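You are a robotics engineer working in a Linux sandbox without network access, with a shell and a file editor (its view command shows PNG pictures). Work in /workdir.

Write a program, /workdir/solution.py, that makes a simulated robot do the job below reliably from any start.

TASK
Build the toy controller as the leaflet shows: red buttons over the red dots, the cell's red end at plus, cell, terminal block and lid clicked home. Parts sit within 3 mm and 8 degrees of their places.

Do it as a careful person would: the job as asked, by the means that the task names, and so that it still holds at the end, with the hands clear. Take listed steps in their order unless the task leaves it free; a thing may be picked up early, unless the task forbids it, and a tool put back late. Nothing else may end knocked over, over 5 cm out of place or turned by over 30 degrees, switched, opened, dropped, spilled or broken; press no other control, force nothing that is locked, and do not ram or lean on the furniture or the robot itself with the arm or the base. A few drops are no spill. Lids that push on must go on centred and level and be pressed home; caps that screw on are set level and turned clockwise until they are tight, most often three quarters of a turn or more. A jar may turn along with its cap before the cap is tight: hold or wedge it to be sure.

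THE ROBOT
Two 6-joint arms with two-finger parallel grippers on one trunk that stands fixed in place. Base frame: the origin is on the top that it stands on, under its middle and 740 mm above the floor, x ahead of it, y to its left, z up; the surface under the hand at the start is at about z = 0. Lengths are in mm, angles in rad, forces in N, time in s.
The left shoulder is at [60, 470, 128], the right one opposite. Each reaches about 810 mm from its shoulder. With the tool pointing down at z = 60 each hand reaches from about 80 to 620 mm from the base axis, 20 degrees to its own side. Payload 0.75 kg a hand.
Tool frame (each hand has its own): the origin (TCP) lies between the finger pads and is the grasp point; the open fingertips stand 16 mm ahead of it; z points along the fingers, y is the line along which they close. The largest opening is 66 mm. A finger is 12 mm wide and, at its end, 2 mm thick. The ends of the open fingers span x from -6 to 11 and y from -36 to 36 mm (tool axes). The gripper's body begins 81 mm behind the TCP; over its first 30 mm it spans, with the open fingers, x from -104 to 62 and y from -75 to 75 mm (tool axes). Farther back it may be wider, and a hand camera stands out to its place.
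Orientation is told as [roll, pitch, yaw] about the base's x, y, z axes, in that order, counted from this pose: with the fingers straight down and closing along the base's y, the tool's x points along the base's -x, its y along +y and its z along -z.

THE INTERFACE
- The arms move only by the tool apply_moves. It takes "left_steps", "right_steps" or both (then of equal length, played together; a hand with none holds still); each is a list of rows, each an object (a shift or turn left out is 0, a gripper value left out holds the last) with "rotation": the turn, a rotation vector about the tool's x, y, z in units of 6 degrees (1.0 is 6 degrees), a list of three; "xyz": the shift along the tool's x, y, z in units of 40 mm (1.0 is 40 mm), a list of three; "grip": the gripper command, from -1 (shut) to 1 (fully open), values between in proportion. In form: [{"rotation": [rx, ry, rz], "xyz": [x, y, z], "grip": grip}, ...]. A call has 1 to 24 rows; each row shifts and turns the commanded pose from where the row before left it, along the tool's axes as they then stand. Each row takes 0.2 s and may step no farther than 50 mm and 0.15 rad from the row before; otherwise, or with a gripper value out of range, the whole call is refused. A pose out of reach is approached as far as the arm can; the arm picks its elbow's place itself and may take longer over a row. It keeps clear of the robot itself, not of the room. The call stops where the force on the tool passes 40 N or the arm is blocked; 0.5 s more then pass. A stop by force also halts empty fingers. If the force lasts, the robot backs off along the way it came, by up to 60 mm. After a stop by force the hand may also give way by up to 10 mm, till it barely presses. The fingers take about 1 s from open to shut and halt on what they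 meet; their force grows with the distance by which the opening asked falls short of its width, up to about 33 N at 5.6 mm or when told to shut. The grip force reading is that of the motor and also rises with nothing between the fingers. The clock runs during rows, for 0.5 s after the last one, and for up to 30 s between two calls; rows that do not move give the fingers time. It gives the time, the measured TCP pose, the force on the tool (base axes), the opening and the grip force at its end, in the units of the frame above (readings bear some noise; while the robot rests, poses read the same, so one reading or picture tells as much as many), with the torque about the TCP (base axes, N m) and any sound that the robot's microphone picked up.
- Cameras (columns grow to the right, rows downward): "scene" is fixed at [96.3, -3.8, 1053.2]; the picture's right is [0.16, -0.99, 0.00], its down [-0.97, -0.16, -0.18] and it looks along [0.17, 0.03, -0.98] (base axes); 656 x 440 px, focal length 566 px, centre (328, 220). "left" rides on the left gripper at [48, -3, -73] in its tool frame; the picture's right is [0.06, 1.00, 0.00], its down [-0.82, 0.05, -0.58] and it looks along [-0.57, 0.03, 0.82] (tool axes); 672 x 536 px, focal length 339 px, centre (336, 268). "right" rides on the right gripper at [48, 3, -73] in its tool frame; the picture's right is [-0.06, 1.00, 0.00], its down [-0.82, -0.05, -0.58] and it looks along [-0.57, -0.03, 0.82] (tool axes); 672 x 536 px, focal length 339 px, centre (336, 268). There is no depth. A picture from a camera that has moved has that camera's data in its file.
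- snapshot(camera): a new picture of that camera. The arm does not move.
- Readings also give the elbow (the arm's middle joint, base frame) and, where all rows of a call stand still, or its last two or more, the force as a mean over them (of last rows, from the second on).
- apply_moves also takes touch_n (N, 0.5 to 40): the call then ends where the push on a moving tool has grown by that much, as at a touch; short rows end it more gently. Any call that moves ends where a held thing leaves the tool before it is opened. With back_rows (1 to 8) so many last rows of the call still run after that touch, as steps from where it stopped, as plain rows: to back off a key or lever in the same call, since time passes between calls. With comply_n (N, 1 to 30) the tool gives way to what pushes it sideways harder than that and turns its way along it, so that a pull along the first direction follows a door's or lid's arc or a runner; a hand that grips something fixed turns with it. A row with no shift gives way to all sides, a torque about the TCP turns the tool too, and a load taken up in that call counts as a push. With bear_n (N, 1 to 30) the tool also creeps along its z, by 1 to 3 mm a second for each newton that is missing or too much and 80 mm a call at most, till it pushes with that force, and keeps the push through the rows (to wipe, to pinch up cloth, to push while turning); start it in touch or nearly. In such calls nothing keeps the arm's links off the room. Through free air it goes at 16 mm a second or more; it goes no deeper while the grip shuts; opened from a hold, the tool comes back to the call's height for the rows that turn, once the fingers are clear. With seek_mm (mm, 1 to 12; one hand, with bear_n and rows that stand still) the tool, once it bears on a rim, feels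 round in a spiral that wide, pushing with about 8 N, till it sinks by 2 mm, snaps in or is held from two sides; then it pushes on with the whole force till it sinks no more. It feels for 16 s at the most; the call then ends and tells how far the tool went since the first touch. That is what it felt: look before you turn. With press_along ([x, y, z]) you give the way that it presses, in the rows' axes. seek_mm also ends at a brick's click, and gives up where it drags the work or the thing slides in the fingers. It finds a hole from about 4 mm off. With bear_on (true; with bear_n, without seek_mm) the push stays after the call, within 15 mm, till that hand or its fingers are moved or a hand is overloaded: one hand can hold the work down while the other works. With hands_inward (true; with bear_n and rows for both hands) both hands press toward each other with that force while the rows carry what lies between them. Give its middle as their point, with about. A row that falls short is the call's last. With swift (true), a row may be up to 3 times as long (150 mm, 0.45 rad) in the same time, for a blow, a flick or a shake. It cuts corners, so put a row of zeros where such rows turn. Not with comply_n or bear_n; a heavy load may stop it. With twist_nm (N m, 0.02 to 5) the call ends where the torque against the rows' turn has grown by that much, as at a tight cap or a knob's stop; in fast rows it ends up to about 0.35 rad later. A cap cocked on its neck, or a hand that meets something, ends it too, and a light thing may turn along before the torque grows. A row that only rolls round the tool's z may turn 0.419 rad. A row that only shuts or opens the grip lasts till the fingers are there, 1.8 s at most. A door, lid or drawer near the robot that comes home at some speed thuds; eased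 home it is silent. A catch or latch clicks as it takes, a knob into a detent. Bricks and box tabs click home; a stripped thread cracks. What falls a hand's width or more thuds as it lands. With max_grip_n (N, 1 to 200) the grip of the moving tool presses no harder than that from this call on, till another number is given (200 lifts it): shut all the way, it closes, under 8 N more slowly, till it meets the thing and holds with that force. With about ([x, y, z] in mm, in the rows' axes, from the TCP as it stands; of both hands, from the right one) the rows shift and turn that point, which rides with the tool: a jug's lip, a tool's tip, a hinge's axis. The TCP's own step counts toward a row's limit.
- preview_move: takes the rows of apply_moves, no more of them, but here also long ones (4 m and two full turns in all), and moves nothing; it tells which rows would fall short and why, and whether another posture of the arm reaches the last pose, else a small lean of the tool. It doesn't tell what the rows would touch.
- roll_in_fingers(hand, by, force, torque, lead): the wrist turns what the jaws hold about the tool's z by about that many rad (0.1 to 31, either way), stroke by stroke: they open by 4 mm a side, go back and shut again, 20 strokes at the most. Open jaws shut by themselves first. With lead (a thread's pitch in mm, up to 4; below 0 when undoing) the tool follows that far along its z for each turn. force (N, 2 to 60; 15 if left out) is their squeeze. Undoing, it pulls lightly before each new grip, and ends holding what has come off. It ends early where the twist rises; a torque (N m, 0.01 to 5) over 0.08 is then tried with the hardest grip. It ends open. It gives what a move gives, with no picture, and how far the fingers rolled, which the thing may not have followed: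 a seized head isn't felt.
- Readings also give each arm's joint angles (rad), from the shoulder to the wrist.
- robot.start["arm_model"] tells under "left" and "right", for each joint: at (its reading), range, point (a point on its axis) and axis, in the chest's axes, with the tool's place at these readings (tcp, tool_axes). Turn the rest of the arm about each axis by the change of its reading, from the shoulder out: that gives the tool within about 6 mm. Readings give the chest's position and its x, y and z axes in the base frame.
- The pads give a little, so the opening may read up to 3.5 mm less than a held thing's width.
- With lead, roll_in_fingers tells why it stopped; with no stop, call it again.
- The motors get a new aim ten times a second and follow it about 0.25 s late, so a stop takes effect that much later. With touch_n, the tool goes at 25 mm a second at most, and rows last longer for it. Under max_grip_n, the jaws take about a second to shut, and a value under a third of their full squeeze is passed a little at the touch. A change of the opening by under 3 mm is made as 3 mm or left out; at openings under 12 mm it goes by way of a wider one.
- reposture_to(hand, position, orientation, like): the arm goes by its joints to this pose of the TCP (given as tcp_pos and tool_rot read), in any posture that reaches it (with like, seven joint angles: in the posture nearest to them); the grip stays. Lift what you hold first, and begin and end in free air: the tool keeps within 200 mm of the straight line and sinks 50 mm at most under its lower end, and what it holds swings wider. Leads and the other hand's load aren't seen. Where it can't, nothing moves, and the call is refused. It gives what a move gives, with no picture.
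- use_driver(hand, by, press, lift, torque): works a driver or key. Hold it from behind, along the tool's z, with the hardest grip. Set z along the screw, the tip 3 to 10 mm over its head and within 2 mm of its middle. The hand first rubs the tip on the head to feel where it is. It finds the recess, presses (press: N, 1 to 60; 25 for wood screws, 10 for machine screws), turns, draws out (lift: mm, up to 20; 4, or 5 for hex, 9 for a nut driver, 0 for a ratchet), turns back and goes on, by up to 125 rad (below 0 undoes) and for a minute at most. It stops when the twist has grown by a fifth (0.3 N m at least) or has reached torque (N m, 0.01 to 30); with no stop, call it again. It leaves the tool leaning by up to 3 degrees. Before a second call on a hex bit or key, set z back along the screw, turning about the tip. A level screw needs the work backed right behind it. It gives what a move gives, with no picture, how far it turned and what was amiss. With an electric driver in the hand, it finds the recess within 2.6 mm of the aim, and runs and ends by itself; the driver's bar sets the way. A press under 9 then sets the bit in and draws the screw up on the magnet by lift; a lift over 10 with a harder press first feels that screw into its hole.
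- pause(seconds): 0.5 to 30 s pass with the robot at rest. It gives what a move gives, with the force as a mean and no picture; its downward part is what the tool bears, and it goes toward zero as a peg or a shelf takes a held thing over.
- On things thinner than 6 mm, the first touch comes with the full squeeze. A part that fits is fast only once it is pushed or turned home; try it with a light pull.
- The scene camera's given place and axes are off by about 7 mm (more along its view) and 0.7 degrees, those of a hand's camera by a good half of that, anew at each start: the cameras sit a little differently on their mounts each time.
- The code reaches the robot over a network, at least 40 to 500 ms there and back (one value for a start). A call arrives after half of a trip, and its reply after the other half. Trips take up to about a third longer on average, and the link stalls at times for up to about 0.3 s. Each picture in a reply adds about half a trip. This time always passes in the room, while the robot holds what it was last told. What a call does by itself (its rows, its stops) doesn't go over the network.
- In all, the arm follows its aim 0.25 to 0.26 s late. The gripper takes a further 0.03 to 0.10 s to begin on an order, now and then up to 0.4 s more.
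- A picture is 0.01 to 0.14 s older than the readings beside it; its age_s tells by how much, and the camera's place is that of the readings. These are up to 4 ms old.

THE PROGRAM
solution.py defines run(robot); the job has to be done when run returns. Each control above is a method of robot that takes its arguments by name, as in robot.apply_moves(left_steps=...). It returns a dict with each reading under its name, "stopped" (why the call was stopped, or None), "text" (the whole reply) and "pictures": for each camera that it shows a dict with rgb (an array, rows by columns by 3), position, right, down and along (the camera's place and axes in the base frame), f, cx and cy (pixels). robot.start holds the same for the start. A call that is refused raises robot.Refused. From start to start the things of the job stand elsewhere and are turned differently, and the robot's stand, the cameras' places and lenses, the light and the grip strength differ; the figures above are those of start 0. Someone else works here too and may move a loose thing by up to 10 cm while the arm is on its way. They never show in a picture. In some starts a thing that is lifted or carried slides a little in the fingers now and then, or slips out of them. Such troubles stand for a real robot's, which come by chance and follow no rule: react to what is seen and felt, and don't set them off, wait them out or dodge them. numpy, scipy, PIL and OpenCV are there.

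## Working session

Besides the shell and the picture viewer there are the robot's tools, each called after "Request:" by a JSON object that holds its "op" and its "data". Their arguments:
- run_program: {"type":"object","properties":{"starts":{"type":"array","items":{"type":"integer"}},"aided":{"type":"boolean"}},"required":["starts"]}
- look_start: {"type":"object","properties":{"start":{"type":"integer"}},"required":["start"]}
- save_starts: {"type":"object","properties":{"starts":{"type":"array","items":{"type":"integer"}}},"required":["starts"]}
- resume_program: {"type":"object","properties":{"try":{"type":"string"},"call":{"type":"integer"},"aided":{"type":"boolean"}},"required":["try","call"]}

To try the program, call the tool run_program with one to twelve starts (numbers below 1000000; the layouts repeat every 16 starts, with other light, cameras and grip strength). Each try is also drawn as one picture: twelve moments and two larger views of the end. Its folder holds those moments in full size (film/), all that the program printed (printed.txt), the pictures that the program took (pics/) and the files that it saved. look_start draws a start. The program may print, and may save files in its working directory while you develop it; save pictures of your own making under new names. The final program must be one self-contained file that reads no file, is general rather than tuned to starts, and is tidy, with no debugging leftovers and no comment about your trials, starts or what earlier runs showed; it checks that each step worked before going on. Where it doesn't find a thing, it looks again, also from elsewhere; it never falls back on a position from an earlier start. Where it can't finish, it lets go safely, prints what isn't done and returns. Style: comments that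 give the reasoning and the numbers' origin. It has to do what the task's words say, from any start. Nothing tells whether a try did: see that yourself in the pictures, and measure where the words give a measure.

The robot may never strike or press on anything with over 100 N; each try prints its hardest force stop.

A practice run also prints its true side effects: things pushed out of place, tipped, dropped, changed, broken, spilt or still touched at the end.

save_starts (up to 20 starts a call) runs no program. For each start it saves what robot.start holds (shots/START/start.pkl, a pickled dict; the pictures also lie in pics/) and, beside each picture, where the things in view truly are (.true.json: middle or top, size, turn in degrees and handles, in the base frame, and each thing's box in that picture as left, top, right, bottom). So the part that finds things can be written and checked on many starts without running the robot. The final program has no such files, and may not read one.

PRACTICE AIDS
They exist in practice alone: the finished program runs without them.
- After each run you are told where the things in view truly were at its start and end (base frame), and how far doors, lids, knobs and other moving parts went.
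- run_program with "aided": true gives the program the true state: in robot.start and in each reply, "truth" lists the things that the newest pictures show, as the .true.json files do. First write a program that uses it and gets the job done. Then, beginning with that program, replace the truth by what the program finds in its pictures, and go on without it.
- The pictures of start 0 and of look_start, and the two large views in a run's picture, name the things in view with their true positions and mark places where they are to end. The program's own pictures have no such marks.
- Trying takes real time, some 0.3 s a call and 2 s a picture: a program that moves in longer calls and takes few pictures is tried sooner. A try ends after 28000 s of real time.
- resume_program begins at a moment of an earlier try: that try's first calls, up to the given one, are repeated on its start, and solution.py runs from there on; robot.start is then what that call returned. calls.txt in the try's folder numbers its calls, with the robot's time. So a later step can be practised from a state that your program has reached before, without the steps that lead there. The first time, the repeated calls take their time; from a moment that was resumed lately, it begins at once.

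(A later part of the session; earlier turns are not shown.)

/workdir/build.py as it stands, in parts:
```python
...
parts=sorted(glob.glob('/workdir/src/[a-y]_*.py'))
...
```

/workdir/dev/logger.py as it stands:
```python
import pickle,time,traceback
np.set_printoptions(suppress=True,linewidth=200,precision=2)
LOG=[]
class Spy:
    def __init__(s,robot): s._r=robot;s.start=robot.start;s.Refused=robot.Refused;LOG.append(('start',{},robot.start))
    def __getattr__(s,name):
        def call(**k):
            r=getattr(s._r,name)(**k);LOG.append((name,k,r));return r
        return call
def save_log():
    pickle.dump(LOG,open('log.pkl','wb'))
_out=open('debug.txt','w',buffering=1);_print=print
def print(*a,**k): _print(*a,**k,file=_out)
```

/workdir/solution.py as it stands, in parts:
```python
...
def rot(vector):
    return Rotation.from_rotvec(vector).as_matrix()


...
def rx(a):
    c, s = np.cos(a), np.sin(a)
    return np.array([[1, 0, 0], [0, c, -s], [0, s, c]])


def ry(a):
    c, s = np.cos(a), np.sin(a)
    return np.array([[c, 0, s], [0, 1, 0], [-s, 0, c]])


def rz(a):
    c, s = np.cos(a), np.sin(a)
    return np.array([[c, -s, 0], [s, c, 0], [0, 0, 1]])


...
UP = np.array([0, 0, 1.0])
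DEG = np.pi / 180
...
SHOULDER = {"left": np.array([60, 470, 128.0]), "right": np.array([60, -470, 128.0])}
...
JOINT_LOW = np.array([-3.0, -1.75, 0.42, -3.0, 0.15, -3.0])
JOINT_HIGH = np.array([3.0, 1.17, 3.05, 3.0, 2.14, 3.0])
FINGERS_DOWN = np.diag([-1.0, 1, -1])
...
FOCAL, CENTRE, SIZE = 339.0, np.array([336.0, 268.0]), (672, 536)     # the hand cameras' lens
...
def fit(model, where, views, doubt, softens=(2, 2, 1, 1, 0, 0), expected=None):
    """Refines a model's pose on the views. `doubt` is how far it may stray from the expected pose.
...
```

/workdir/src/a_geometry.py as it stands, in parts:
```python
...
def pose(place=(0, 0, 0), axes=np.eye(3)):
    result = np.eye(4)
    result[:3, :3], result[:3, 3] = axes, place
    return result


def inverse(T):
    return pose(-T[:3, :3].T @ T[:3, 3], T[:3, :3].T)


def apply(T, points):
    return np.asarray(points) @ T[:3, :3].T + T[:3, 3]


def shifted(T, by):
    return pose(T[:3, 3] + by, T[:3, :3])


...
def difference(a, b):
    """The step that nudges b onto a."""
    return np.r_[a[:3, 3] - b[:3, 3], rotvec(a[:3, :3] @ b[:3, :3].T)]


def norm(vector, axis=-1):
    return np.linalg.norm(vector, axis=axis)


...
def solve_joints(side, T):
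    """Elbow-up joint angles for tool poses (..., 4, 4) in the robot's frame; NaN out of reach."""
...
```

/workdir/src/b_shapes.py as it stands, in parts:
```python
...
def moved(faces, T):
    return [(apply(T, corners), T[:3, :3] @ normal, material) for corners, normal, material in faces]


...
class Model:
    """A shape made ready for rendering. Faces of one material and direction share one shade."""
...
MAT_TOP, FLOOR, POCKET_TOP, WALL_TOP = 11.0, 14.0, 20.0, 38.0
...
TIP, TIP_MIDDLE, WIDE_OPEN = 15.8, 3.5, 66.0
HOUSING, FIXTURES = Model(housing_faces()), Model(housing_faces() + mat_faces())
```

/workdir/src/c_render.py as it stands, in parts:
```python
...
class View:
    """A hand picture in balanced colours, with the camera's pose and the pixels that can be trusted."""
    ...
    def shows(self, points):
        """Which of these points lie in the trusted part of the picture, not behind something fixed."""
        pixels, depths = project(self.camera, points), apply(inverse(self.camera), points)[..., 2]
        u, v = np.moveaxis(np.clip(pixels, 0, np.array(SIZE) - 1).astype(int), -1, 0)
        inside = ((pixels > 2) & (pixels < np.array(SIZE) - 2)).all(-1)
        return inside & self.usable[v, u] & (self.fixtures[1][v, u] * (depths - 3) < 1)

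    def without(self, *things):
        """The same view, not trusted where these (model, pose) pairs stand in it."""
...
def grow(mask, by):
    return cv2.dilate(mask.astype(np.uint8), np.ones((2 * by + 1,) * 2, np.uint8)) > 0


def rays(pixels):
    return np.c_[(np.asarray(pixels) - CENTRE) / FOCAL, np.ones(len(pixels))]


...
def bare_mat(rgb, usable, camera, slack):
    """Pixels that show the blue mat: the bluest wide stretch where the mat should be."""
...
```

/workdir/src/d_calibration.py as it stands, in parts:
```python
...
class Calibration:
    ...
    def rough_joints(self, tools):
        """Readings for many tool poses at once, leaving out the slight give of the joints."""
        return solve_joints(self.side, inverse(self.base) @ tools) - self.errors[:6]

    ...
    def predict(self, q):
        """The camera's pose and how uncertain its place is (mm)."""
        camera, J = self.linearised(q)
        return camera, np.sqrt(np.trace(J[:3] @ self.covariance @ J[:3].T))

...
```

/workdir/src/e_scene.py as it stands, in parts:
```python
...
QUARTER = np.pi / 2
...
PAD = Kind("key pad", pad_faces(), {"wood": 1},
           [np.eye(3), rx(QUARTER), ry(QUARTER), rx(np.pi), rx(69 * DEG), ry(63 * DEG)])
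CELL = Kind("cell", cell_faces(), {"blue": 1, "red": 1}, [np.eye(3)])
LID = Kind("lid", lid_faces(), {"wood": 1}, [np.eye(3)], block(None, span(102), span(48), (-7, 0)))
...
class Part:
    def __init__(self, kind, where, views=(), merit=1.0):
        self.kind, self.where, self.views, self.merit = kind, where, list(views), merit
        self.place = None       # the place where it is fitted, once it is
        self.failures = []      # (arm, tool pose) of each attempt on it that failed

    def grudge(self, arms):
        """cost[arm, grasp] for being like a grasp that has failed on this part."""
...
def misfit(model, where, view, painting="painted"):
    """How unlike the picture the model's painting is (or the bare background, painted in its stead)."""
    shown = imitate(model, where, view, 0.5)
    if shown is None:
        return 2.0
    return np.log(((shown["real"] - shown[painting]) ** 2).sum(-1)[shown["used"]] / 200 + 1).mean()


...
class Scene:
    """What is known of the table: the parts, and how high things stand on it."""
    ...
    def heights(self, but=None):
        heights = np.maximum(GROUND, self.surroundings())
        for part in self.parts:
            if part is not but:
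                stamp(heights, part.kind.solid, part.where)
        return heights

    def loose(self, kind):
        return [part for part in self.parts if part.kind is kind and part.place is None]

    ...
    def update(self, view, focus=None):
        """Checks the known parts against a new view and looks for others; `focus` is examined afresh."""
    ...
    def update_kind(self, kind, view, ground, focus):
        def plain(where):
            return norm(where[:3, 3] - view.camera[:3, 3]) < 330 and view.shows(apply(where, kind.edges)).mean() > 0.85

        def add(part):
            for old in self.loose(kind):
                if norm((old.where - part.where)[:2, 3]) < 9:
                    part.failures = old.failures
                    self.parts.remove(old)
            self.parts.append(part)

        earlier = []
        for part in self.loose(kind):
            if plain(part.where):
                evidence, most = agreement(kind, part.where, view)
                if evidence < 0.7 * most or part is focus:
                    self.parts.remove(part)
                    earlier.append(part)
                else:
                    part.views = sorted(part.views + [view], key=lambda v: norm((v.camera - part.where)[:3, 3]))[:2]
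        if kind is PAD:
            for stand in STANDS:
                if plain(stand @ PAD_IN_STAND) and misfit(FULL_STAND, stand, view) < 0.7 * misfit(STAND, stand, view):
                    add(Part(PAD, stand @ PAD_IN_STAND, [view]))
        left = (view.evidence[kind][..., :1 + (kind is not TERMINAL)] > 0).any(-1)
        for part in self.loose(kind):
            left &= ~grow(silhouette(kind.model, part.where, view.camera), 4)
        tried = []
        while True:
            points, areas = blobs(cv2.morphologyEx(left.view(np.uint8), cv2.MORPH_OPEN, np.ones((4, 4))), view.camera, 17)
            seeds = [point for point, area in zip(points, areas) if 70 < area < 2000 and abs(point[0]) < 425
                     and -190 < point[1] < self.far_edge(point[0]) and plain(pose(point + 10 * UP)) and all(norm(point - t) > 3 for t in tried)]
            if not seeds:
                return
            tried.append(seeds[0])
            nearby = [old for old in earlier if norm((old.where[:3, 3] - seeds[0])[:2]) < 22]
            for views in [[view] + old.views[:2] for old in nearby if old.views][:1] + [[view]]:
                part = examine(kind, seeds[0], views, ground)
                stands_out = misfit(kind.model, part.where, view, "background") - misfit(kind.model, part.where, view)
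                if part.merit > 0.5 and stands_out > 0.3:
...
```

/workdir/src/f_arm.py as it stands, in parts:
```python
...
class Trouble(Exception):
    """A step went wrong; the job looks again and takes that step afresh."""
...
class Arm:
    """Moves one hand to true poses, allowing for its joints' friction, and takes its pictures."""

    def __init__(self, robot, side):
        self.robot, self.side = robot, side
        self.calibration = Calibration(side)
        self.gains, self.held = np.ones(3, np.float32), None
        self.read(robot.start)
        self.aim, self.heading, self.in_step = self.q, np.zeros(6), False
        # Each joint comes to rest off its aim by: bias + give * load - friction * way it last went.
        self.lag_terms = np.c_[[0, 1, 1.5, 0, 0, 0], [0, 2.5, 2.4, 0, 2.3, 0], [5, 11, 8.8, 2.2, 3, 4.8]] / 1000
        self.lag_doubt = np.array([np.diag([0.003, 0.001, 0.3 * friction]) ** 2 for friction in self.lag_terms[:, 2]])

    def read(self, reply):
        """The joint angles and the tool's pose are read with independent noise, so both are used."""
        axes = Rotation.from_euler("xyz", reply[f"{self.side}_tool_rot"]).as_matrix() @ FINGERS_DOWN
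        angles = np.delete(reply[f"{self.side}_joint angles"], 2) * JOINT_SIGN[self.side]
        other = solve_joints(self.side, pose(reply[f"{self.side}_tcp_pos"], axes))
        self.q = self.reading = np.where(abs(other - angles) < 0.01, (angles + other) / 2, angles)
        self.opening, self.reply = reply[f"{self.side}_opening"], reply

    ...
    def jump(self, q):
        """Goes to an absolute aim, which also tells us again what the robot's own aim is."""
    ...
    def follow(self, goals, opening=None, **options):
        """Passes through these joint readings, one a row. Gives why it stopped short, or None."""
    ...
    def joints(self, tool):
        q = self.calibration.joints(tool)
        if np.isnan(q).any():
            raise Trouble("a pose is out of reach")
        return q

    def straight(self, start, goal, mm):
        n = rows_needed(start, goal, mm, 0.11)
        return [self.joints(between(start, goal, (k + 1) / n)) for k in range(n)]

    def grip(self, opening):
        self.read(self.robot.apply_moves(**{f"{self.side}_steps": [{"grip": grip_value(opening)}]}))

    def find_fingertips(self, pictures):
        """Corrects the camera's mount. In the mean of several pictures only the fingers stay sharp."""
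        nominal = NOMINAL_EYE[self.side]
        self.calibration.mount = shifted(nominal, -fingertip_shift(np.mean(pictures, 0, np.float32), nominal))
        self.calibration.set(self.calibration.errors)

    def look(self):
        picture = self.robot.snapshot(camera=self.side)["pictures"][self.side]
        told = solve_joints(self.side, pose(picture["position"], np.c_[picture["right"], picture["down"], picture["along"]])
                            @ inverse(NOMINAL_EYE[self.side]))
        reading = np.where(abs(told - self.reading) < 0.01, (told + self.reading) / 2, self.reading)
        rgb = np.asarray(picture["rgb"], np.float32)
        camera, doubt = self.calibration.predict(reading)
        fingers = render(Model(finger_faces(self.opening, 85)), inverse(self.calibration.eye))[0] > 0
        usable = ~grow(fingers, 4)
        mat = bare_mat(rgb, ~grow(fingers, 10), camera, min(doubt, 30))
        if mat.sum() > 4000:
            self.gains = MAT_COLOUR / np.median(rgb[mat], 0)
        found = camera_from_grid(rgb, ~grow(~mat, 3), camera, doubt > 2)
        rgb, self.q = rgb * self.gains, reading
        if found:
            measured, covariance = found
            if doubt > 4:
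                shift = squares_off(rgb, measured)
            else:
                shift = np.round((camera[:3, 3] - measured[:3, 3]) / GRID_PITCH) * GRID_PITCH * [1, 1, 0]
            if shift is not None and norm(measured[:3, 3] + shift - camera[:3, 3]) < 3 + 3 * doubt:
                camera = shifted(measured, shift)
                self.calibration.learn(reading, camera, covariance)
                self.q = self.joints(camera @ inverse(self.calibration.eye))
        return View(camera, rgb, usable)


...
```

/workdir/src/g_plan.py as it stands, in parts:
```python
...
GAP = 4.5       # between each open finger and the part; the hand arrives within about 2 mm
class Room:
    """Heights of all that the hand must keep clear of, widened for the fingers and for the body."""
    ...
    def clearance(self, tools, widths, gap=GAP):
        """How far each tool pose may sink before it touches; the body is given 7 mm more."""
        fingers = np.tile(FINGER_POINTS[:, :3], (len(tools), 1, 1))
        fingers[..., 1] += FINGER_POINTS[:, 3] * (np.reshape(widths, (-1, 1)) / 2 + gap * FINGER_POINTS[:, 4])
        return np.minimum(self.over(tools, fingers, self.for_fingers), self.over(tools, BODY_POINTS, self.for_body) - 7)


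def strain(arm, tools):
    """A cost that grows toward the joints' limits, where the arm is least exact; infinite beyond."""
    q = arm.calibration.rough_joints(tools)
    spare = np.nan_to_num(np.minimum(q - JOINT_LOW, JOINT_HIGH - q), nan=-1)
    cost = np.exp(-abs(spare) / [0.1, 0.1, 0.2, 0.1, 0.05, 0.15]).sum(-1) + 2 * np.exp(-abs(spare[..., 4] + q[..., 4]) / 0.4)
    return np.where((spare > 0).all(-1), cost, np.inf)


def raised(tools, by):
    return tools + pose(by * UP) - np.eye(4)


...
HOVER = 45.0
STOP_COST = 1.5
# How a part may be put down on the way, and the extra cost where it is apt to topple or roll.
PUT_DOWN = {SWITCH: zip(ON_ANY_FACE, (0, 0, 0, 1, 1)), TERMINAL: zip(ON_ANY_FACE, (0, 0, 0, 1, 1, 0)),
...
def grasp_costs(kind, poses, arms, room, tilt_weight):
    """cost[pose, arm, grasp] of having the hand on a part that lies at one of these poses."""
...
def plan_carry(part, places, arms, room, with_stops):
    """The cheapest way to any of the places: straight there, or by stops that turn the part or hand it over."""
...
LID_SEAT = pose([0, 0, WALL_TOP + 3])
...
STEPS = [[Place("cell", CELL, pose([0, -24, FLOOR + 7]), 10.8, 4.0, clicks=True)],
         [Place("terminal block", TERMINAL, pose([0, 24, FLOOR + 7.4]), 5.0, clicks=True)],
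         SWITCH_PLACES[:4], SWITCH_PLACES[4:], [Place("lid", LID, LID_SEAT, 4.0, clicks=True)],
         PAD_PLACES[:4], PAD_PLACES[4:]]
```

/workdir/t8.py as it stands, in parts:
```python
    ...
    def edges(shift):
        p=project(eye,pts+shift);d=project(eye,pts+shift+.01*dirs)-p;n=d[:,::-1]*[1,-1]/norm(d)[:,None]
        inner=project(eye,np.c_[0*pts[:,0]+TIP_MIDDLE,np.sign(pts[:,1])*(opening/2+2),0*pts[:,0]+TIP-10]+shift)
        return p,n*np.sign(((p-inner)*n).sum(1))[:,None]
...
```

```bash
cd /workdir
python3 - <<'EOF'
s=open('src/f_arm.py').read()
s=s.replace("self.gains, self.held = np.ones(3, np.float32), None","self.gains = np.ones(3, np.float32)\n        self.held = None        # (part, its pose in the tool's frame)")
s=s.replace('''        mat = bare_mat(rgb, ~grow(fingers, 10), camera, min(doubt, 30))''','''        mat = bare_mat(rgb, ~grow(fingers, 10), camera, min(doubt, 30))''')
s=s.replace('''        return View(camera, rgb, usable)
''','''        view = View(camera, rgb, usable)
        view.doubt = self.calibration.predict(reading)[1]
        return view
''')
open('src/f_arm.py','w').write(s)
EOF
cat > src/h_job.py <<'EOF'


# ----------------------------------------------------------------------------- the job

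def tilt_of(T):
    return np.arccos(np.clip(abs(T[2, 2]), 0, 1))


def nearest_way(kind, where, to):
    """Of the poses that look the same as `where`, the one most like `to`."""
    if kind is CELL:
        local = where[:3, :3].T @ to[:3, 2]
        return where @ pose(axes=rx(np.arctan2(-local[1], local[2])))
    ways = [where] + [where @ pose(axes=rz(np.pi))] * (kind in (LID, PAD))
    return min(ways, key=lambda way: norm(difference(way, to)[3:]))


class Job:
    def __init__(self, robot):
        self.robot, self.scene = robot, Scene()
        self.arms = [Arm(robot, side) for side in SHOULDER]
        self.working = None
        self.housing = np.eye(4)

    # ------------------------------------------------------------------------- getting about

    def parking(self, arm):
        """Out of the other arm's way, high over its own end of the table."""
        s = np.sign(SHOULDER[arm.side][1])
        return solve_joints(arm.side, pose([300, 400 * s, 150], rz(-0.28 * s) @ FINGERS_DOWN))

    def park(self):
        if self.working:
            self.travel(self.working, self.working.calibration.tool(self.parking(self.working)))
            self.working = None

    def move(self, arm, goals, opening=None, **options):
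        why = arm.follow(goals, opening, **options)
        if why:
            raise Trouble(f"the {arm.side} arm stopped: {why}")

    def slide(self, arm, goal, mm=8, opening=None):
        self.move(arm, arm.straight(arm.tool, goal, mm), opening)

    def travel(self, arm, goal, opening=None):
        """Turns the joints evenly to the goal, lifting the hand wherever it would pass too low."""
        if self.working not in (None, arm):
            self.park()
        self.working = arm
        if not arm.in_step:
            arm.jump(arm.q)
        start, end = arm.q, arm.joints(goal)
        n = int(max(abs(end - start).max() / 0.12, norm((goal - arm.tool)[:3, 3]) / 38)) + 1
        path = np.array([arm.calibration.tool(start + (end - start) * k / n) for k in range(n + 1)])
        room = Room(self.scene.heights(arm.held and arm.held[0]), 8)
        clear = room.clearance(path, max(arm.opening, opening or 0), 0)
        if arm.held:
            clear = np.minimum(clear, room.over(path, apply(arm.held[1], arm.held[0].kind.edges), room.for_fingers))
        # A short hop needs no more room than it has at its ends.
        lifts = np.clip((20 if n > 2 else min(20, clear[0], clear[-1])) - clear, 0, 150)
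        lifts = np.max([np.r_[lifts[1:], 0], lifts, np.r_[0, lifts[:-1]]], 0)
        lifts = (lifts - 12 * abs(np.arange(n + 1) - np.arange(n + 1)[:, None])).max(1)
        poses = [raised(T, lift) for T, lift in zip(path, lifts)][int(lifts[0] < 2):]
        poses += [raised(goal, lift) for lift in np.arange(lifts[-1] - 12, 2, -12)]
        goals = [np.clip(q, JOINT_LOW - 0.1, JOINT_HIGH + 0.03) for q in map(arm.calibration.joints, poses) if np.isfinite(q).all()]
        # The last row is short, so that the soft arm doesn't swing past its goal.
        before = goals.pop(-2 if lifts[-1] == 0 and len(goals) > 1 else -1) if goals else start
        self.move(arm, (goals[:-1] if lifts[-1] == 0 else goals) + [before, end + 0.2 * (before - end), end], opening)

    def viewpoint(self, arm, point, distance, sight=-UP):
        """A tool pose from which the camera sees the point, clear of the fingers, and its cost."""
        room, options = Room(self.scene.heights(), 8), []
        axes = np.array([rz(k * 15 * DEG) @ ry(pitch * DEG) @ FINGERS_DOWN for k in range(24) for pitch in range(-45, 46, 15)])
        for share, row in itertools.product((1, 0.8, 1.2), (140, 60, 210)):
            ray = rays([(CENTRE[0], row)])[0]
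            line = axes @ arm.calibration.eye[:3, :3] @ (ray / norm(ray))
            tools = np.tile(np.eye(4), (len(axes), 1, 1))
            tools[:, :3, :3], tools[:, :3, 3] = axes, point - share * distance * line - axes @ arm.calibration.eye[:3, 3]
            turning = np.nan_to_num(abs(arm.calibration.rough_joints(tools) - arm.q).max(1))
            cost = strain(arm, tools) + 4 * (1 - line @ sight) + 0.4 * turning + 2 * abs(share - 1) + abs(row - 140) / 200
            cost[room.clearance(tools, WIDE_OPEN, 0) < 25] = np.inf
            options.append((cost.min(), tools[cost.argmin()]))
        return min(options, key=lambda option: option[0])

    def look_at(self, arms, point, distance, sight=-UP, focus=None):
        options = [(*self.viewpoint(arm, np.array(point, float), distance, sight), arm) for arm in arms]
        cost, tool, arm = min(options, key=lambda option: option[0] + (option[2] is not self.working))
        if not np.isfinite(cost):
            return None
        self.travel(arm, tool, WIDE_OPEN)
        view = arm.look()
        if view.doubt < 4:
            self.scene.update(view, focus)
        return view

    def survey(self, arm, round_=0):
        """Looks over this arm's half of the table; each round does so from other places."""
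        s = -np.sign(SHOULDER[arm.side][1])
        shift = rz(2.4 * round_) @ [40.0 * min(round_, 1), 0, 0]
        for x, y in ((150, -80), (320, -70), (330, 60), (180, 50), (310, 180), (170, 190), (20, 170)):
            self.look_at([arm], np.array([s * x, y, 15]) + shift, 250 - 20 * (round_ % 3), rot(shift / 150) @ -UP)

    def get_bearings(self, arm):
        """Looks at the housing from all round till the arm knows where it stands."""
        s = -np.sign(SHOULDER[arm.side][1])
        for k in range(12):
            self.look_at([arm], [s * (20 + 50 * (k % 2)), 20 * (k % 3) - 10 * (k // 3), 15], 250 - 12 * (k // 2))
            if len(arm.calibration.sightings) >= 2:
                return
        raise Trouble(f"the {arm.side} hand's camera doesn't find the housing")

    # ------------------------------------------------------------------------- taking and putting

    def choose(self, places):
        kind = places[0].kind
        rooms = {part: Room(self.scene.heights(part)) for part in self.scene.loose(kind)}
        plans = [plan_carry(part, places, self.arms, room, False) for part, room in rooms.items()]
        for plan in plans:
            plan.cost += 2 * max(0, 0.8 - plan.part.merit) + 0.3 * (plan.arm is not self.working)
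        if min(plan.cost for plan in plans) > 2.8:
            def handiness(part):
                taking = grasp_costs(kind, [part.where], self.arms, rooms[part], 0.3)[0] + part.grudge(self.arms)
                return taking.min() + 2 * (part.where[2, 2] < 0.7) + 2 * max(0, 0.8 - part.merit) - 2 * part.on_its_way
            part = min(rooms, key=handiness)
            plans.append(plan_carry(part, places, self.arms, rooms[part], True))
        return min(plans, key=lambda plan: plan.cost)

    def approach(self, plan):
        """Hovers over the part and looks. Gives the tool's pose for the grasp, or None if the part isn't as thought."""
        arm, old = plan.arm, plan.part
        self.travel(arm, raised(old.where @ plan.tool, HOVER), plan.width + 2 * GAP + 8)
        view = arm.look()
        self.scene.update(view, old)
        if old in self.scene.parts:
            old.failures.append((arm, old.where @ plan.tool))
            return None
        for part in self.scene.loose(old.kind):
            where = nearest_way(old.kind, part.where, old.where)
            change = difference(where, old.where)
            if norm(change[:3]) < 9 and norm(change[3:]) < 12 * DEG:
                part.where, plan.part = where, part
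                tool = where @ plan.tool
                if Room(self.scene.heights(part)).clearance(tool[None], plan.width)[0] > -1.5:
                    return tool
        return None

    def take(self, plan, tool):
        arm, part = plan.arm, plan.part
        # The fingers come in along the faces that they are to hold.
        way_in = UP - tool[:3, 1] * tool[2, 1]
        over = shifted(tool, 22 * way_in)
        self.move(arm, arm.straight(arm.tool, over, 12) + arm.straight(over, shifted(tool, 9 * way_in), 7), plan.width + 2 * GAP)
        self.slide(arm, tool, 4)
        tip = pose([TIP_MIDDLE, 0, TIP])
        if norm((arm.tool @ tip - tool @ tip)[:3, 3]) > 1.8:
            self.move(arm, [arm.joints(tool)])
        miss = (arm.tool @ tip - tool @ tip)[:3, 3]
        note("take", part.kind.name, miss)
        if miss[2] > 4:
            raise Trouble(f"the fingers don't get down beside the {part.kind.name}")
        arm.grip(0)
        note("opening", arm.opening, plan.width, arm.reply[f"{arm.side}_grasp_force"])
        if not plan.width - 4.5 < arm.opening < plan.width + 2:
            arm.grip(plan.width + 2 * GAP)
            raise Trouble(f"the fingers don't hold the {part.kind.name} as they should")
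        # The jaws have centred the part between them and squared it to their faces.
        in_hand = inverse(arm.tool) @ part.where
        planned = inverse(plan.tool)
        arm.held = part, pose([in_hand[0, 3], planned[1, 3], in_hand[2, 3]], planned[:3, :3])
        self.slide(arm, shifted(arm.tool, 24 * way_in), 8)

    def see_held(self, arm, view):
        """Measures how the part sits in the fingers, where it may have slid; gives its pose."""
        part, in_hand = arm.held
        tool = view.camera @ inverse(arm.calibration.eye)
        where = fit(part.kind.model, tool @ in_hand, [view], [3, 0.5, 3, 0.02, 0.2, 0.02], (5, 4, 3, 2, 2, 1, 1, 0, 0), tool[:3, :3])
        note("held", difference(inverse(tool) @ where, in_hand) * [1, 1, 1, 57, 57, 57], misfit(part.kind.model, where, view))
        arm.held = part, inverse(tool) @ where
        return where

    def let_go(self, arm, width):
        part, in_hand = arm.held
        part.where, part.views, arm.held = arm.tool @ in_hand, [], None
        arm.grip(width + 2 * GAP)
        self.slide(arm, raised(arm.tool, HOVER), 12)

    def put_down(self, plan):
        arm, part = plan.arm, plan.part
        self.travel(arm, raised(plan.goal, 22) @ inverse(arm.held[1]))
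        self.see_held(arm, arm.look())
        goal = plan.goal @ inverse(arm.held[1])
        self.slide(arm, raised(goal, 7), 8)
        self.slide(arm, raised(goal, -0.5), 3)
        note("put down", (arm.tool @ arm.held[1] - plan.goal)[:3, 3])
        self.let_go(arm, plan.width)
        part.where, part.on_its_way = plan.goal, True

    def seat_in_view(self, place, view, *hiding):
        """Where the view shows the place's seat to be, going by the walls round it."""
        if place.kind is LID:
            return self.housing @ place.seat
        model, where = (LID.model, self.lid) if place.kind is PAD else (HOUSING, self.housing)
        frame = LID_SEAT if place.kind is PAD else np.eye(4)
        middle = apply(inverse(frame), place.seat[:3, 3]) * [1, 1, 0] + UP * (0 if place.kind is PAD else POCKET_TOP)
        near = moved([face for face in model.faces if norm(face[0].mean(0) - middle) < 48], pose(-middle))
        fitted = [(part.kind.model, part.where) for part in self.scene.parts if part.place and part.kind is not LID
                  and (part.kind is PAD) == (place.kind is PAD)]
        found = fit(Model(near), where @ pose(middle), [view.without(*hiding, *fitted)], [1, 1, 0.5, 0.003, 0.003, 0.005], (2, 1, 1, 0))
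        note("fixture", difference(found, where @ pose(middle)) * [1, 1, 1, 57, 57, 57], view.doubt)
        return found @ pose(-middle) @ inverse(frame) @ place.seat

    def insert(self, plan):
        """Lines the part up over its place by eye, a little lower each time, and sets it in."""
        arm, part, place = plan.arm, plan.part, plan.place
        turn = inverse(raised(place.seat, place.short)) @ plan.goal
        low = place.depth + 3
        high = max(low + 10, WALL_TOP + 6 - place.seat[2, 3] - part.kind.edges[:, 2].min())
        self.travel(arm, raised(place.seat @ turn, high) @ inverse(arm.held[1]))
        for k in range(7):
            view = arm.look()
            where = self.see_held(arm, view)
            seat = nearest_way(part.kind, self.seat_in_view(place, view, (part.kind.model, where)), where)
            foot = part.kind.edges[part.kind.edges[:, 2] < part.kind.edges[:, 2].min() + 0.3]
            miss = abs(apply(where, foot) - apply(seat, foot))[:, :2].max()
            note("align", k, difference(where, seat) * [1, 1, 1, 57, 57, 57], miss)
            tool = seat @ inverse(arm.held[1])
            if k and miss < 0.7 + 0.1 * k:
                break
            self.slide(arm, raised(tool, low), 6)
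        drop = (where - seat)[2, 3] - place.short
        bottom = raised(arm.tool, -drop)
        self.slide(arm, raised(bottom, -2.0 * (place.short == 0)), 3)
        note("down", (arm.tool - bottom)[:3, 3], arm.reply[f"{arm.side}_ft_force"])
        self.let_go(arm, plan.width)
        view = arm.look()
        seat = nearest_way(part.kind, self.seat_in_view(place, view, (part.kind.model, seat)), where)
        part.where = fit(part.kind.model, seat, [view], [1, 1, 3, 0.1, 0.1, 0.05], (3, 2, 2, 1, 1, 0))
        note("RESULT", place.name, difference(part.where, seat) * [1, 1, 1, 57, 57, 57], misfit(part.kind.model, part.where, view))
        part.place = place
        if place.clicks:
            self.press(arm, part)
        if part.kind is LID:
            self.lid = nearest_way(LID, part.where, LID_SEAT)

    def press(self, arm, part):
        top = part.where[:3, 3] + UP * part.kind.model.points[:, 2].max()
        tools = np.array([pose(top, rz(k * QUARTER) @ FINGERS_DOWN) @ pose([-TIP_MIDDLE, 0, -TIP]) for k in range(4)])
        costs = [strain(a, tools) + 0.3 * (a is not arm) + 0.1 * np.nan_to_num(abs(a.calibration.rough_joints(tools) - a.q).max(1)) for a in self.arms]
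        a, k = np.unravel_index(np.argmin(costs), (2, 4))
        arm, tool = self.arms[a], tools[k]
        self.travel(arm, raised(tool, 20), 0)
        arm.look()
        self.slide(arm, tool, 5)
        start = arm.q
        for force in (8, 15, 25, 30):
            arm.read(self.robot.apply_moves(**{f"{arm.side}_steps": [{}] * 10}, bear_n=force))
            note("PRESS", force, difference(arm.tool @ pose([TIP_MIDDLE, 0, TIP]), tool @ pose([TIP_MIDDLE, 0, TIP])) * [1, 1, 1, 57, 57, 57], arm.reply["text"])
            if "click" in arm.reply["text"]:
                break
        arm.jump(arm.joints(raised(tool, 40)))
        arm.grip(40)
        view = arm.look()
        part.where = fit(part.kind.model, part.where, [view], [1, 1, 3, 0.1, 0.1, 0.05], (3, 2, 2, 1, 1, 0))
        note("PRESSED", difference(part.where, nearest_way(part.kind, part.place.seat, part.where)) * [1, 1, 1, 57, 57, 57], arm.reply.get("truth"))

    def work(self):
        for arm in self.arms:
            arm.find_fingertips([self.robot.start["pictures"][arm.side]["rgb"]])
            arm.jump(self.parking(arm))
        for arm in self.arms[::-1]:
            self.get_bearings(arm)
            self.survey(arm)
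        note("found", [(p.kind.name, p.where[:3, 3].round().tolist()) for p in self.scene.parts])
        for step in STEPS:
            for attempt in range(6 * len(step) + 6):
                places = [place for place in step if not any(part.place is place for part in self.scene.parts)]
                if not places:
                    break
                if not self.scene.loose(step[0].kind):
                    self.survey(self.arms[step[0].kind is PAD], attempt + 1)
                    continue
                plan = self.choose(places)
                note("PLAN", plan.part.kind.name, plan.part.where[:3, 3], plan.arm.side, plan.place and plan.place.name, plan.cost, plan.arm.reply["t"])
                if not np.isfinite(plan.cost):
                    break
                tool = self.approach(plan)
                if tool is None:
                    continue
                self.take(plan, tool)
                (self.insert if plan.place else self.put_down)(plan)
        self.park()
EOF
python3 - <<'EOF'
s=open('/workdir/src/e_scene.py').read()
s=s.replace("        self.failures = []      #","        self.on_its_way = False\n        self.failures = []      #")
s=s.replace('''            for old in self.loose(kind):
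                if norm((old.where - part.where)[:2, 3]) < 9:
                    part.failures = old.failures
                    self.parts.remove(old)
''','''            for old in self.loose(kind) + earlier:
                if norm((old.where - part.where)[:2, 3]) < 9:
                    part.failures, part.on_its_way = old.failures, old.on_its_way
                    if old in self.parts:
                        self.parts.remove(old)
''')
s=s.replace("            if plain(part.where):\n                evidence, most","            if plain(part.where) or part is focus and view.shows(apply(part.where, kind.edges)).mean() > 0.5:\n                evidence, most")
s=s.replace("plain(pose(point + 10 * UP)) and","in_reach(point) and")
s=s.replace('''        def add(part):''','''        def in_reach(point):
            return plain(pose(point + 10 * UP)) or any(norm((old.where[:3, 3] - point)[:2]) < 15 for old in earlier)

        def add(part):''')
open('/workdir/src/e_scene.py','w').write(s)
EOF
cat > dev/run.py <<'EOF'
def note(*a): print(*[round(float(x),2) if isinstance(x,(float,np.floating)) else x for x in a])
_look=Arm.look
def look(self):
    n=len(self.calibration.sightings);pred=self.calibration.predict(self.reading)[0];v=_look(self);good=len(self.calibration.sightings)>n
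    print('   look #%d'%sum(e[0]=='snapshot' for e in LOG),self.side,'grid' if good else 'NOGRID',difference(v.camera,pred)[:3],'call',sum(e[0] not in('view','start') for e in LOG),'cpu %.0f'%time.process_time())
    LOG.append(('view',dict(side=self.side,tag=('look',),camera=v.camera,gains=self.gains,good=good,opening=self.opening,eye=self.calibration.eye,base=self.calibration.base,q=self.q,held=self.held and (self.held[0].kind.name,self.held[1])),{}))
    return v
Arm.look=look
def run(robot):
    t0=time.time()
    try: Job(Spy(robot)).work()
    except Exception: traceback.print_exc();traceback.print_exc(file=_out)
    save_log();_print('wall %.0f cpu %.0f'%(time.time()-t0,time.process_time()))
EOF
cat > dev/short.py <<'EOF'
STEPS[:]=STEPS[:2]+[STEPS[2][:2]]
EOF
python3 build.py dev/logger.py dev/run.py dev/short.py
```

```text
1685 lines
```

Request:
{"op": "run_program", "data": {"starts": [0,9], "aided": true}}

```text
start 0: the program ran to its end; ended at 162 s after 81 calls; force stops 0; side effects: pad terminal is still touched; picture: runs/012_start0/film.png
truly, at the start (base frame, mm): large micro switch middle [303.0, 322.0, 20.0], turned 154.0 degrees; large micro switch middle [169.0, 199.0, 9.0], turned -59.0 degrees; large micro switch middle [208.0, 250.0, 20.0], turned -80.0 degrees; large micro switch middle [313.0, 376.0, 5.0], turned 166.0 degrees; large micro switch middle [355.0, 312.0, 20.0], turned 177.0 degrees; large micro switch middle [336.0, 147.0, 20.0], turned 100.0 degrees; large micro switch middle [463.0, 216.0, 20.0], turned -5.0 degrees; large micro switch middle [374.0, 269.0, 20.0], turned -96.0 degrees; wooden key pad middle [268.0, -150.0, 21.0], turned -90.0 degrees; wooden key pad middle [290.0, -192.0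, 21.0], turned -69.0 degrees; wooden key pad middle [453.0, -174.0, 21.0], turned 14.0 degrees; wooden key pad middle [431.0, -204.0, 21.0], turned -166.0 degrees; wooden key pad middle [399.0, -307.0, 21.0], turned 167.0 degrees; wooden key pad middle [362.0, -153.0, 21.0], turned -145.0 degrees; wooden key pad middle [375.0, -242.0, 21.0], turned 147.0 degrees; rechargeable cell middle [348.0, 211.0, 18.0], turned 20.0 degrees
truly, at the end (base frame, mm): large micro switch middle [303.0, 322.0, 20.0], turned 154.0 degrees; large micro switch middle [169.0, 199.0, 9.0], turned -59.0 degrees; large micro switch middle [208.0, 250.0, 20.0], turned -80.0 degrees; large micro switch middle [313.0, 376.0, 5.0], turned 166.0 degrees; large micro switch middle [355.0, 312.0, 20.0], turned 177.0 degrees; large micro switch middle [336.0, 147.0, 20.0], turned 100.0 degrees; large micro switch middle [463.0, 216.0, 20.0], turned -5.0 degrees; large micro switch middle [374.0, 269.0, 20.0], turned -96.0 degrees; wooden key pad middle [268.0, -150.0, 21.0], turned -90.0 degrees; wooden key pad middle [290.0, -192.0, 21.0], turned -69.0 degrees; wooden key pad middle [453.0, -174.0, 21.0], turned 14.0 degrees; wooden key pad middle [301.0, -320.0, 21.0], turned -118.0 degrees; wooden key pad middle [431.0, -204.0, 21.0], turned -166.0 degrees; wooden key pad middle [399.0, -307.0, 21.0], turned 167.0 degrees; wooden key pad middle [362.0, -153.0, 21.0], turned -145.0 degrees; wooden key pad middle [375.0, -242.0, 21.0], turned 147.0 degrees
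Traceback (most recent call last):
  File "solution.py", line 1679, in run
    try: Job(Spy(robot)).work()
         ~~~~~~~~~~~~~~~~~~~~^^
  File "solution.py", line 1650, in work
    (self.insert if plan.place else self.put_down)(plan)
    ~~~~~~~~~~~~~~~~~~~~~~~~~~~~~~~~~~~~~~~~~~~~~~^^^^^^
  File "solution.py", line 1549, in put_down
    self.travel(arm, raised(plan.goal, 22) @ inverse(arm.held[1]))
    ~~~~~~~~~~~^^^^^^^^^^^^^^^^^^^^^^^^^^^^^^^^^^^^^^^^^^^^^^^^^^^
  File "solution.py", line 1428, in travel
    self.move(arm, (goals[:-1] if lifts[-1] == 0 else goals) + [before, end + 0.2 * (before - end), end], opening)
    ~~~~~~~~~^^^^^^^^^^^^^^^^^^^^^^^^^^^^^^^^^^^^^^^^^^^^^^^^^^^^^^^^^^^^^^^^^^^^^^^^^^^^^^^^^^^^^^^^^^^^^^^^^^^^^
  File "solution.py", line 1400, in move
    raise Trouble(f"the {arm.side} arm stopped: {why}")
<run_path>.Trouble: the left arm stopped: out of reach
wall 249 cpu 47

start 9: the program ran to its end; ended at 140 s after 86 calls; force stops 0; side effects: none; picture: runs/012_start9/film.png
truly, at the start (base frame, mm): large micro switch middle [209.0, 276.0, 20.0], turned 117.0 degrees; large micro switch middle [162.0, 219.0, 9.0], turned 19.0 degrees; large micro switch middle [216.0, 219.0, 20.0], turned -41.0 degrees; large micro switch middle [250.0, 334.0, 9.0], turned -88.0 degrees; large micro switch middle [485.0, 93.0, 20.0], turned 17.0 degrees; large micro switch middle [363.0, 110.0, 20.0], turned -7.0 degrees; large micro switch middle [491.0, 257.0, 20.0], turned 136.0 degrees; large micro switch middle [381.0, 250.0, 20.0], turned -36.0 degrees; wooden key pad middle [437.0, -195.0, 21.0], turned 130.0 degrees; wooden key pad middle [476.0, -240.0, 21.0], turned -68.0 degrees; wooden key pad middle [439.0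, -296.0, 21.0], turned 111.0 degrees; wooden key pad middle [259.0, -306.0, 21.0], turned -2.0 degrees; wooden key pad middle [388.0, -339.0, 21.0], turned 146.0 degrees; wooden key pad middle [299.0, -250.0, 21.0], turned 52.0 degrees; wooden key pad middle [300.0, -314.0, 21.0], turned -72.0 degrees; wooden key pad middle [389.0, -271.0, 21.0], turned -146.0 degrees
truly, at the end (base frame, mm): large micro switch middle [209.0, 276.0, 20.0], turned 117.0 degrees; large micro switch middle [162.0, 219.0, 9.0], turned 19.0 degrees; large micro switch middle [216.0, 219.0, 20.0], turned -41.0 degrees; large micro switch middle [250.0, 334.0, 9.0], turned -88.0 degrees; large micro switch middle [485.0, 93.0, 20.0], turned 17.0 degrees; large micro switch middle [363.0, 110.0, 20.0], turned -7.0 degrees; large micro switch middle [491.0, 257.0, 20.0], turned 136.0 degrees; large micro switch middle [381.0, 250.0, 20.0], turned -36.0 degrees; wooden key pad middle [476.0, -240.0, 21.0], turned -67.0 degrees; wooden key pad middle [439.0, -296.0, 21.0], turned 111.0 degrees; wooden key pad middle [259.0, -306.0, 21.0], turned -2.0 degrees; wooden key pad middle [388.0, -339.0, 21.0], turned 146.0 degrees; wooden key pad middle [299.0, -250.0, 21.0], turned 52.0 degrees; wooden key pad middle [300.0, -314.0, 21.0], turned -72.0 degrees; wooden key pad middle [389.0, -271.0, 21.0], turned -146.0 degrees; rechargeable cell middle [258.0, -35.0, 26.0], turned -91.0 degrees
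Traceback (most recent call last):
  File "solution.py", line 1679, in run
    try: Job(Spy(robot)).work()
         ~~~~~~~~~~~~~~~~~~~~^^
  File "solution.py", line 1649, in work
    self.take(plan, tool)
    ~~~~~~~~~^^^^^^^^^^^^
  File "solution.py", line 1525, in take
    raise Trouble(f"the fingers don't hold the {part.kind.name} as they should")
<run_path>.Trouble: the fingers don't hold the terminal block as they should
wall 226 cpu 36
```

```bash
cd /workdir && wc -l src/*; cut -c1-900 runs/012_start0/debug.txt | grep -v "^ *File\|^    " | tail -n +17 | head -70; ls runs/012_start0/pics | wc -l
```

```text
  125 src/a_geometry.py
  171 src/b_shapes.py
  301 src/c_render.py
  124 src/d_calibration.py
  323 src/e_scene.py
  144 src/f_arm.py
  172 src/g_plan.py
  291 src/h_job.py
 1651 total
   look #17 left grid [-0.73  0.07  0.36] call 38 cpu 26
   look #18 left grid [-0.39  0.18  0.29] call 40 cpu 27
found [('key pad', [168.0, 79.0, 27.0]), ('key pad', [189.0, 170.0, 27.0]), ('key pad', [207.0, 7.0, 27.0]), ('key pad', [257.0, 92.0, 27.0]), ('key pad', [335.0, 18.0, 27.0]), ('key pad', [322.0, 116.0, 27.0]), ('key pad', [219.0, 148.0, 27.0]), ('key pad', [165.0, -15.0, 27.0]), ('cell', [-196.0, 64.0, 18.0]), ('switch', [-132.0, 53.0, 19.0]), ('switch', [-202.0, 180.0, 19.0]), ('terminal block', [-157.0, -18.0, 17.0]), ('switch', [-184.0, -114.0, 7.0]), ('switch', [-235.0, -75.0, 19.0]), ('switch', [-254.0, 91.0, 19.0]), ('switch', [-307.0, 20.0, 19.0]), ('switch', [-297.0, 72.0, 19.0]), ('switch', [-360.0, 30.0, 5.0]), ('lid', [-0.0, 145.0, 19.0])]
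PLAN cell [-195.59   64.43   18.15] left cell 1.48 77.4
   look #19 left grid [-0.71 -0.27  0.12] call 42 cpu 28
take cell [-1.15  0.57  0.08]
opening 12.6 14.1 33.0
   look #20 left grid [-0.5  -0.08 -0.29] call 49 cpu 30
held [-1.    0.13  1.72  0.4  -2.51  0.97] 1.07
fixture [-0.19  0.45 -1.13  0.62 -0.51  0.12] 0.49
align 0 [ 0.16 -2.37 26.76  0.04 -1.85 -1.27] 2.92
   look #21 left grid [-0.05  0.07  0.4 ] call 51 cpu 30
held [ 0.35 -0.19 -0.87  2.15  1.97  0.21] 1.2
fixture [-0.28  0.47 -1.06  0.56 -0.67  0.06] 0.4
align 1 [ 2.    0.15 17.52 -0.    1.87 -0.06] 1.77
   look #22 left grid [-0.41 -0.31 -0.08] call 53 cpu 31
held [-0.09 -0.09  0.    0.66 -0.79  0.23] 1.22
fixture [-0.23  0.31 -0.69  0.57 -0.72  0.09] 0.35
align 2 [-1.66  1.   11.22 -0.   -0.71  0.1 ] 1.58
   look #23 left grid [ 0.07 -1.19 -0.31] call 55 cpu 31
held [-0.05 -0.05  0.06  0.27 -0.17  0.26] 1.16
fixture [-0.22  0.23 -1.04  0.73 -0.58  0.07] 0.33
align 3 [ 0.78  0.72 15.82  0.   -0.44 -0.06] 0.83
down [1.41 0.2  5.73] [1.0, 1.5, 7.2]
   look #24 left grid [-0.26 -0.15  0.32] call 59 cpu 32
fixture [ 0.24  0.5  -0.32 -0.07 -0.31 -0.03] 0.3
RESULT cell [-0.72  0.32  6.04  2.5  -2.59  1.66] 0.62
   look #25 left grid [-0.38 -0.08  0.3 ] call 61 cpu 32
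PRESS 8 [ 1.09  1.1   0.8   0.26 -0.35  0.05] t: 111.3
left_tcp_pos: [256.3, 8.7, 53.9]
left_tool_rot: [-0.052, -0.047, -1.52]
left_ft_force: [0.0, 0.7, 9.2]
left_mean force: [0.76, 0.34, 9.66]
left_ft_torque: [0.1, 0.0, -0.09]
left_opening: 0.0
left_grasp_force: 26.0
left_joint angles: [1.141, 0.569, 0.0, 1.323, 0.07, 1.225, -0.403]
left_elbow: [148.0, 277.1, 348.9]
right_tcp_pos: [299.6, -400.5, 150.6]
right_tool_rot: [0.001, 0.0, 0.272]
right_ft_force: [0.2, -0.1, 0.3]
right_mean force: [0.69, 0.13, -0.13]
right_ft_torque: [0.0, 0.0, 0.01]
right_opening: 66.0
right_grasp_force: 0.1
right_joint angles: [0.281, -0.325, 0.0, 2.169, 0.003, 1.299, 0.005]
right_elbow: [22.0, -481.0, 431.2]
left joints allow a turn about the tool's z of: [2.618, -3.316]
chest position: [0.0, -0.1, 128.1]
chest axes: [[1.0, 0.0, 0.0001], [0.0, 1.0, 0.0], [-0.0001, 0.0, 1.0]]
PRESS 15 [ 1.13  0.53  0.39  0.34 -0.59 -0.01] t: 114.0
left_tcp_pos: [256.3, 8.6, 53.7]
left_tool_rot: [-0.051, -0.052, -1.52]
left_ft_force: [-0.3, 2.4, 16.9]
left_mean force: [-0.14, 2.47, 15.57]
left_ft_torque: [0.23, 0.09, -0.1]
left_opening: 0.0
left_grasp_force: 26.6
left_joint angles: [1.143, 0.565, 0.0, 1.332, 0.07, 1.216, -0.403]
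left_elbow: [147.9, 278.1, 349.0]
right_tcp_pos: [299.6, -400.5, 150.7]
right_tool_rot: [0.001, 0.0, 0.272]
right_ft_force: [0.7, -0.6, -0.4]
right_mean force: [0.5, 0.01, -0.06]
right_ft_torque: [-0.01, -0.01, 0.02]
right_opening: 66.0
right_grasp_force: 0.1
right_joint angles: [0.281, -0.325, 0.0, 2.169, 0.003, 1.299, 0.007]
right_elbow: [22.0, -481.0, 431.2]
left joints allow a turn about the tool's z of: [2.618, -3.316]
64
```

```bash
cd /workdir && cut -c1-260 runs/012_start9/debug.txt | grep -v "^ *File\|^    \|^left_\|^right_\|^chest" | tail -n +19 | head -70
```

```text
found [('key pad', [304.0, 105.0, 27.0]), ('key pad', [271.0, -24.0, 27.0]), ('key pad', [279.0, 17.0, 27.0]), ('key pad', [236.0, 106.0, 27.0]), ('key pad', [215.0, 16.0, 27.0]), ('key pad', [160.0, 154.0, 27.0]), ('key pad', [205.0, 193.0, 27.0]), ('key pad'
PLAN cell [-236.11    1.9    17.89] left cell 1.6 67.0
   look #19 left grid [0.44 0.37 0.33] call 43 cpu 19
take cell [-0.09  0.4  -0.63]
opening 12.5 14.1 33.5
   look #20 left grid [-0.02  0.54  0.08] call 49 cpu 21
held [-0.18  0.11  1.4   0.8  -2.76  0.78] 1.09
fixture [-0.18  0.63 -1.1   0.32 -0.5  -0.02] 0.44
align 0 [-2.21 -4.32 26.56  0.03 -2.   -1.  ] 4.75
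   look #21 left grid [-0.09  0.41 -0.06] call 51 cpu 21
held [-0.08  0.1   0.33  3.47  1.16 -0.34] 1.19
fixture [-0.38  0.3  -0.18  0.37 -0.6  -0.11] 0.37
align 1 [-0.34  4.03 15.17  0.    1.1   1.02] 4.47
   look #22 left grid [0.03 0.44 0.4 ] call 53 cpu 22
held [ 1.02 -0.26 -1.87  3.98  4.12 -1.35] 1.24
fixture [-0.29  0.12 -0.47  0.38 -0.42  0.  ] 0.33
align 2 [-1.6  -2.03 11.    0.04  4.24  0.75] 2.35
   look #23 left grid [0.04 0.42 0.15] call 55 cpu 22
held [ 1.46 -0.51 -3.    3.35  3.05 -0.32] 1.06
fixture [ 0.31  0.02 -0.75  0.72 -0.58  0.  ] 0.29
align 3 [-2.36  0.2  15.48  0.03  3.7   0.12] 2.84
   look #24 left grid [0.29 0.23 0.15] call 57 cpu 23
held [-2.2   0.58  4.03 -3.04 -5.16  0.36] 1.04
fixture [ 0.26 -0.16 -0.3   0.51 -0.59 -0.09] 0.27
align 4 [ 2.56  0.83  8.37  0.04 -5.04 -0.14] 3.29
   look #25 left grid [ 0.38 -0.14  0.35] call 59 cpu 23
held [-0.13  0.12  0.37  0.58 -0.73  0.76] 1.06
fixture [ 0.33  0.03 -0.99  0.74 -0.51  0.05] 0.26
align 5 [ 1.48 -0.64 17.79  0.02 -1.12 -0.84] 1.61
   look #26 left grid [0.67 0.89 0.45] call 61 cpu 24
held [ 2.13 -0.65 -3.88  3.05  5.09 -0.89] 1.13
fixture [ 0.28  0.13 -0.79  0.69 -0.45 -0.02] 0.25
align 6 [-2.42  0.52 17.62  0.08  5.31  0.81] 3.13
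down [-0.39 -0.32  9.96] [-2.4, 4.4, 11.4]
   look #27 left grid [-0.33  0.06 -0.29] call 66 cpu 24
fixture [-0.75  0.59 -0.36  0.03 -0.12 -0.14] 0.23
RESULT cell [-0.26 -0.07  5.56  0.48 -4.59 -0.18] 0.71
   look #28 left grid [-0.41  0.43 -0.01] call 68 cpu 25
PRESS 8 [ 0.7   4.04  0.67  0.12 -0.17  0.4 ] t: 104.9
left joints allow a turn about the tool's z of: [2.618, -3.316]
PRESS 15 [  0.27  13.4  -19.35   0.87  -1.06   1.11] t: 107.5
left joints allow a turn about the tool's z of: [2.618, -3.316]
PRESS 25 [  0.07  13.33 -19.56   1.04  -1.52   1.09] t: 110.0
left joints allow a turn about the tool's z of: [2.618, -3.316]
PRESS 30 [  0.13  13.41 -19.71   1.05  -1.55   1.09] t: 112.7
left joints allow a turn about the tool's z of: [2.618, -3.316]
   look #29 left grid [ 0.17 -0.65 -0.24] call 76 cpu 25
PRESSED [ -1.32  -0.56   5.     0.89 -16.02  -1.09] [{'name': 'large micro switch', 'centre': [209.0, 276.0, 20.0], 'size': [28.0, 10.0, 19.0], 'yaw': 117.0, 'tilt': 0, 'foot_top_z': [11.0, 30.0]}, {'name': 'large micro switch', 'centre': [162.0, 219.0, 9.0], 
PLAN terminal block [-219.67  123.01   16.9 ] left None 4.09 115.1
   look #30 left grid [0.57 0.26 0.03] call 79 cpu 29
PLAN terminal block [-220.03  123.09   16.37] left None 4.1 125.3
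   look #31 left grid [0.3  0.3  0.29] call 81 cpu 35
take terminal block [0.58 0.47 2.13]
opening 0.0 21.8 25.6
Traceback (most recent call last):
<run_path>.Trouble: the fingers don't hold the terminal block as they should
```

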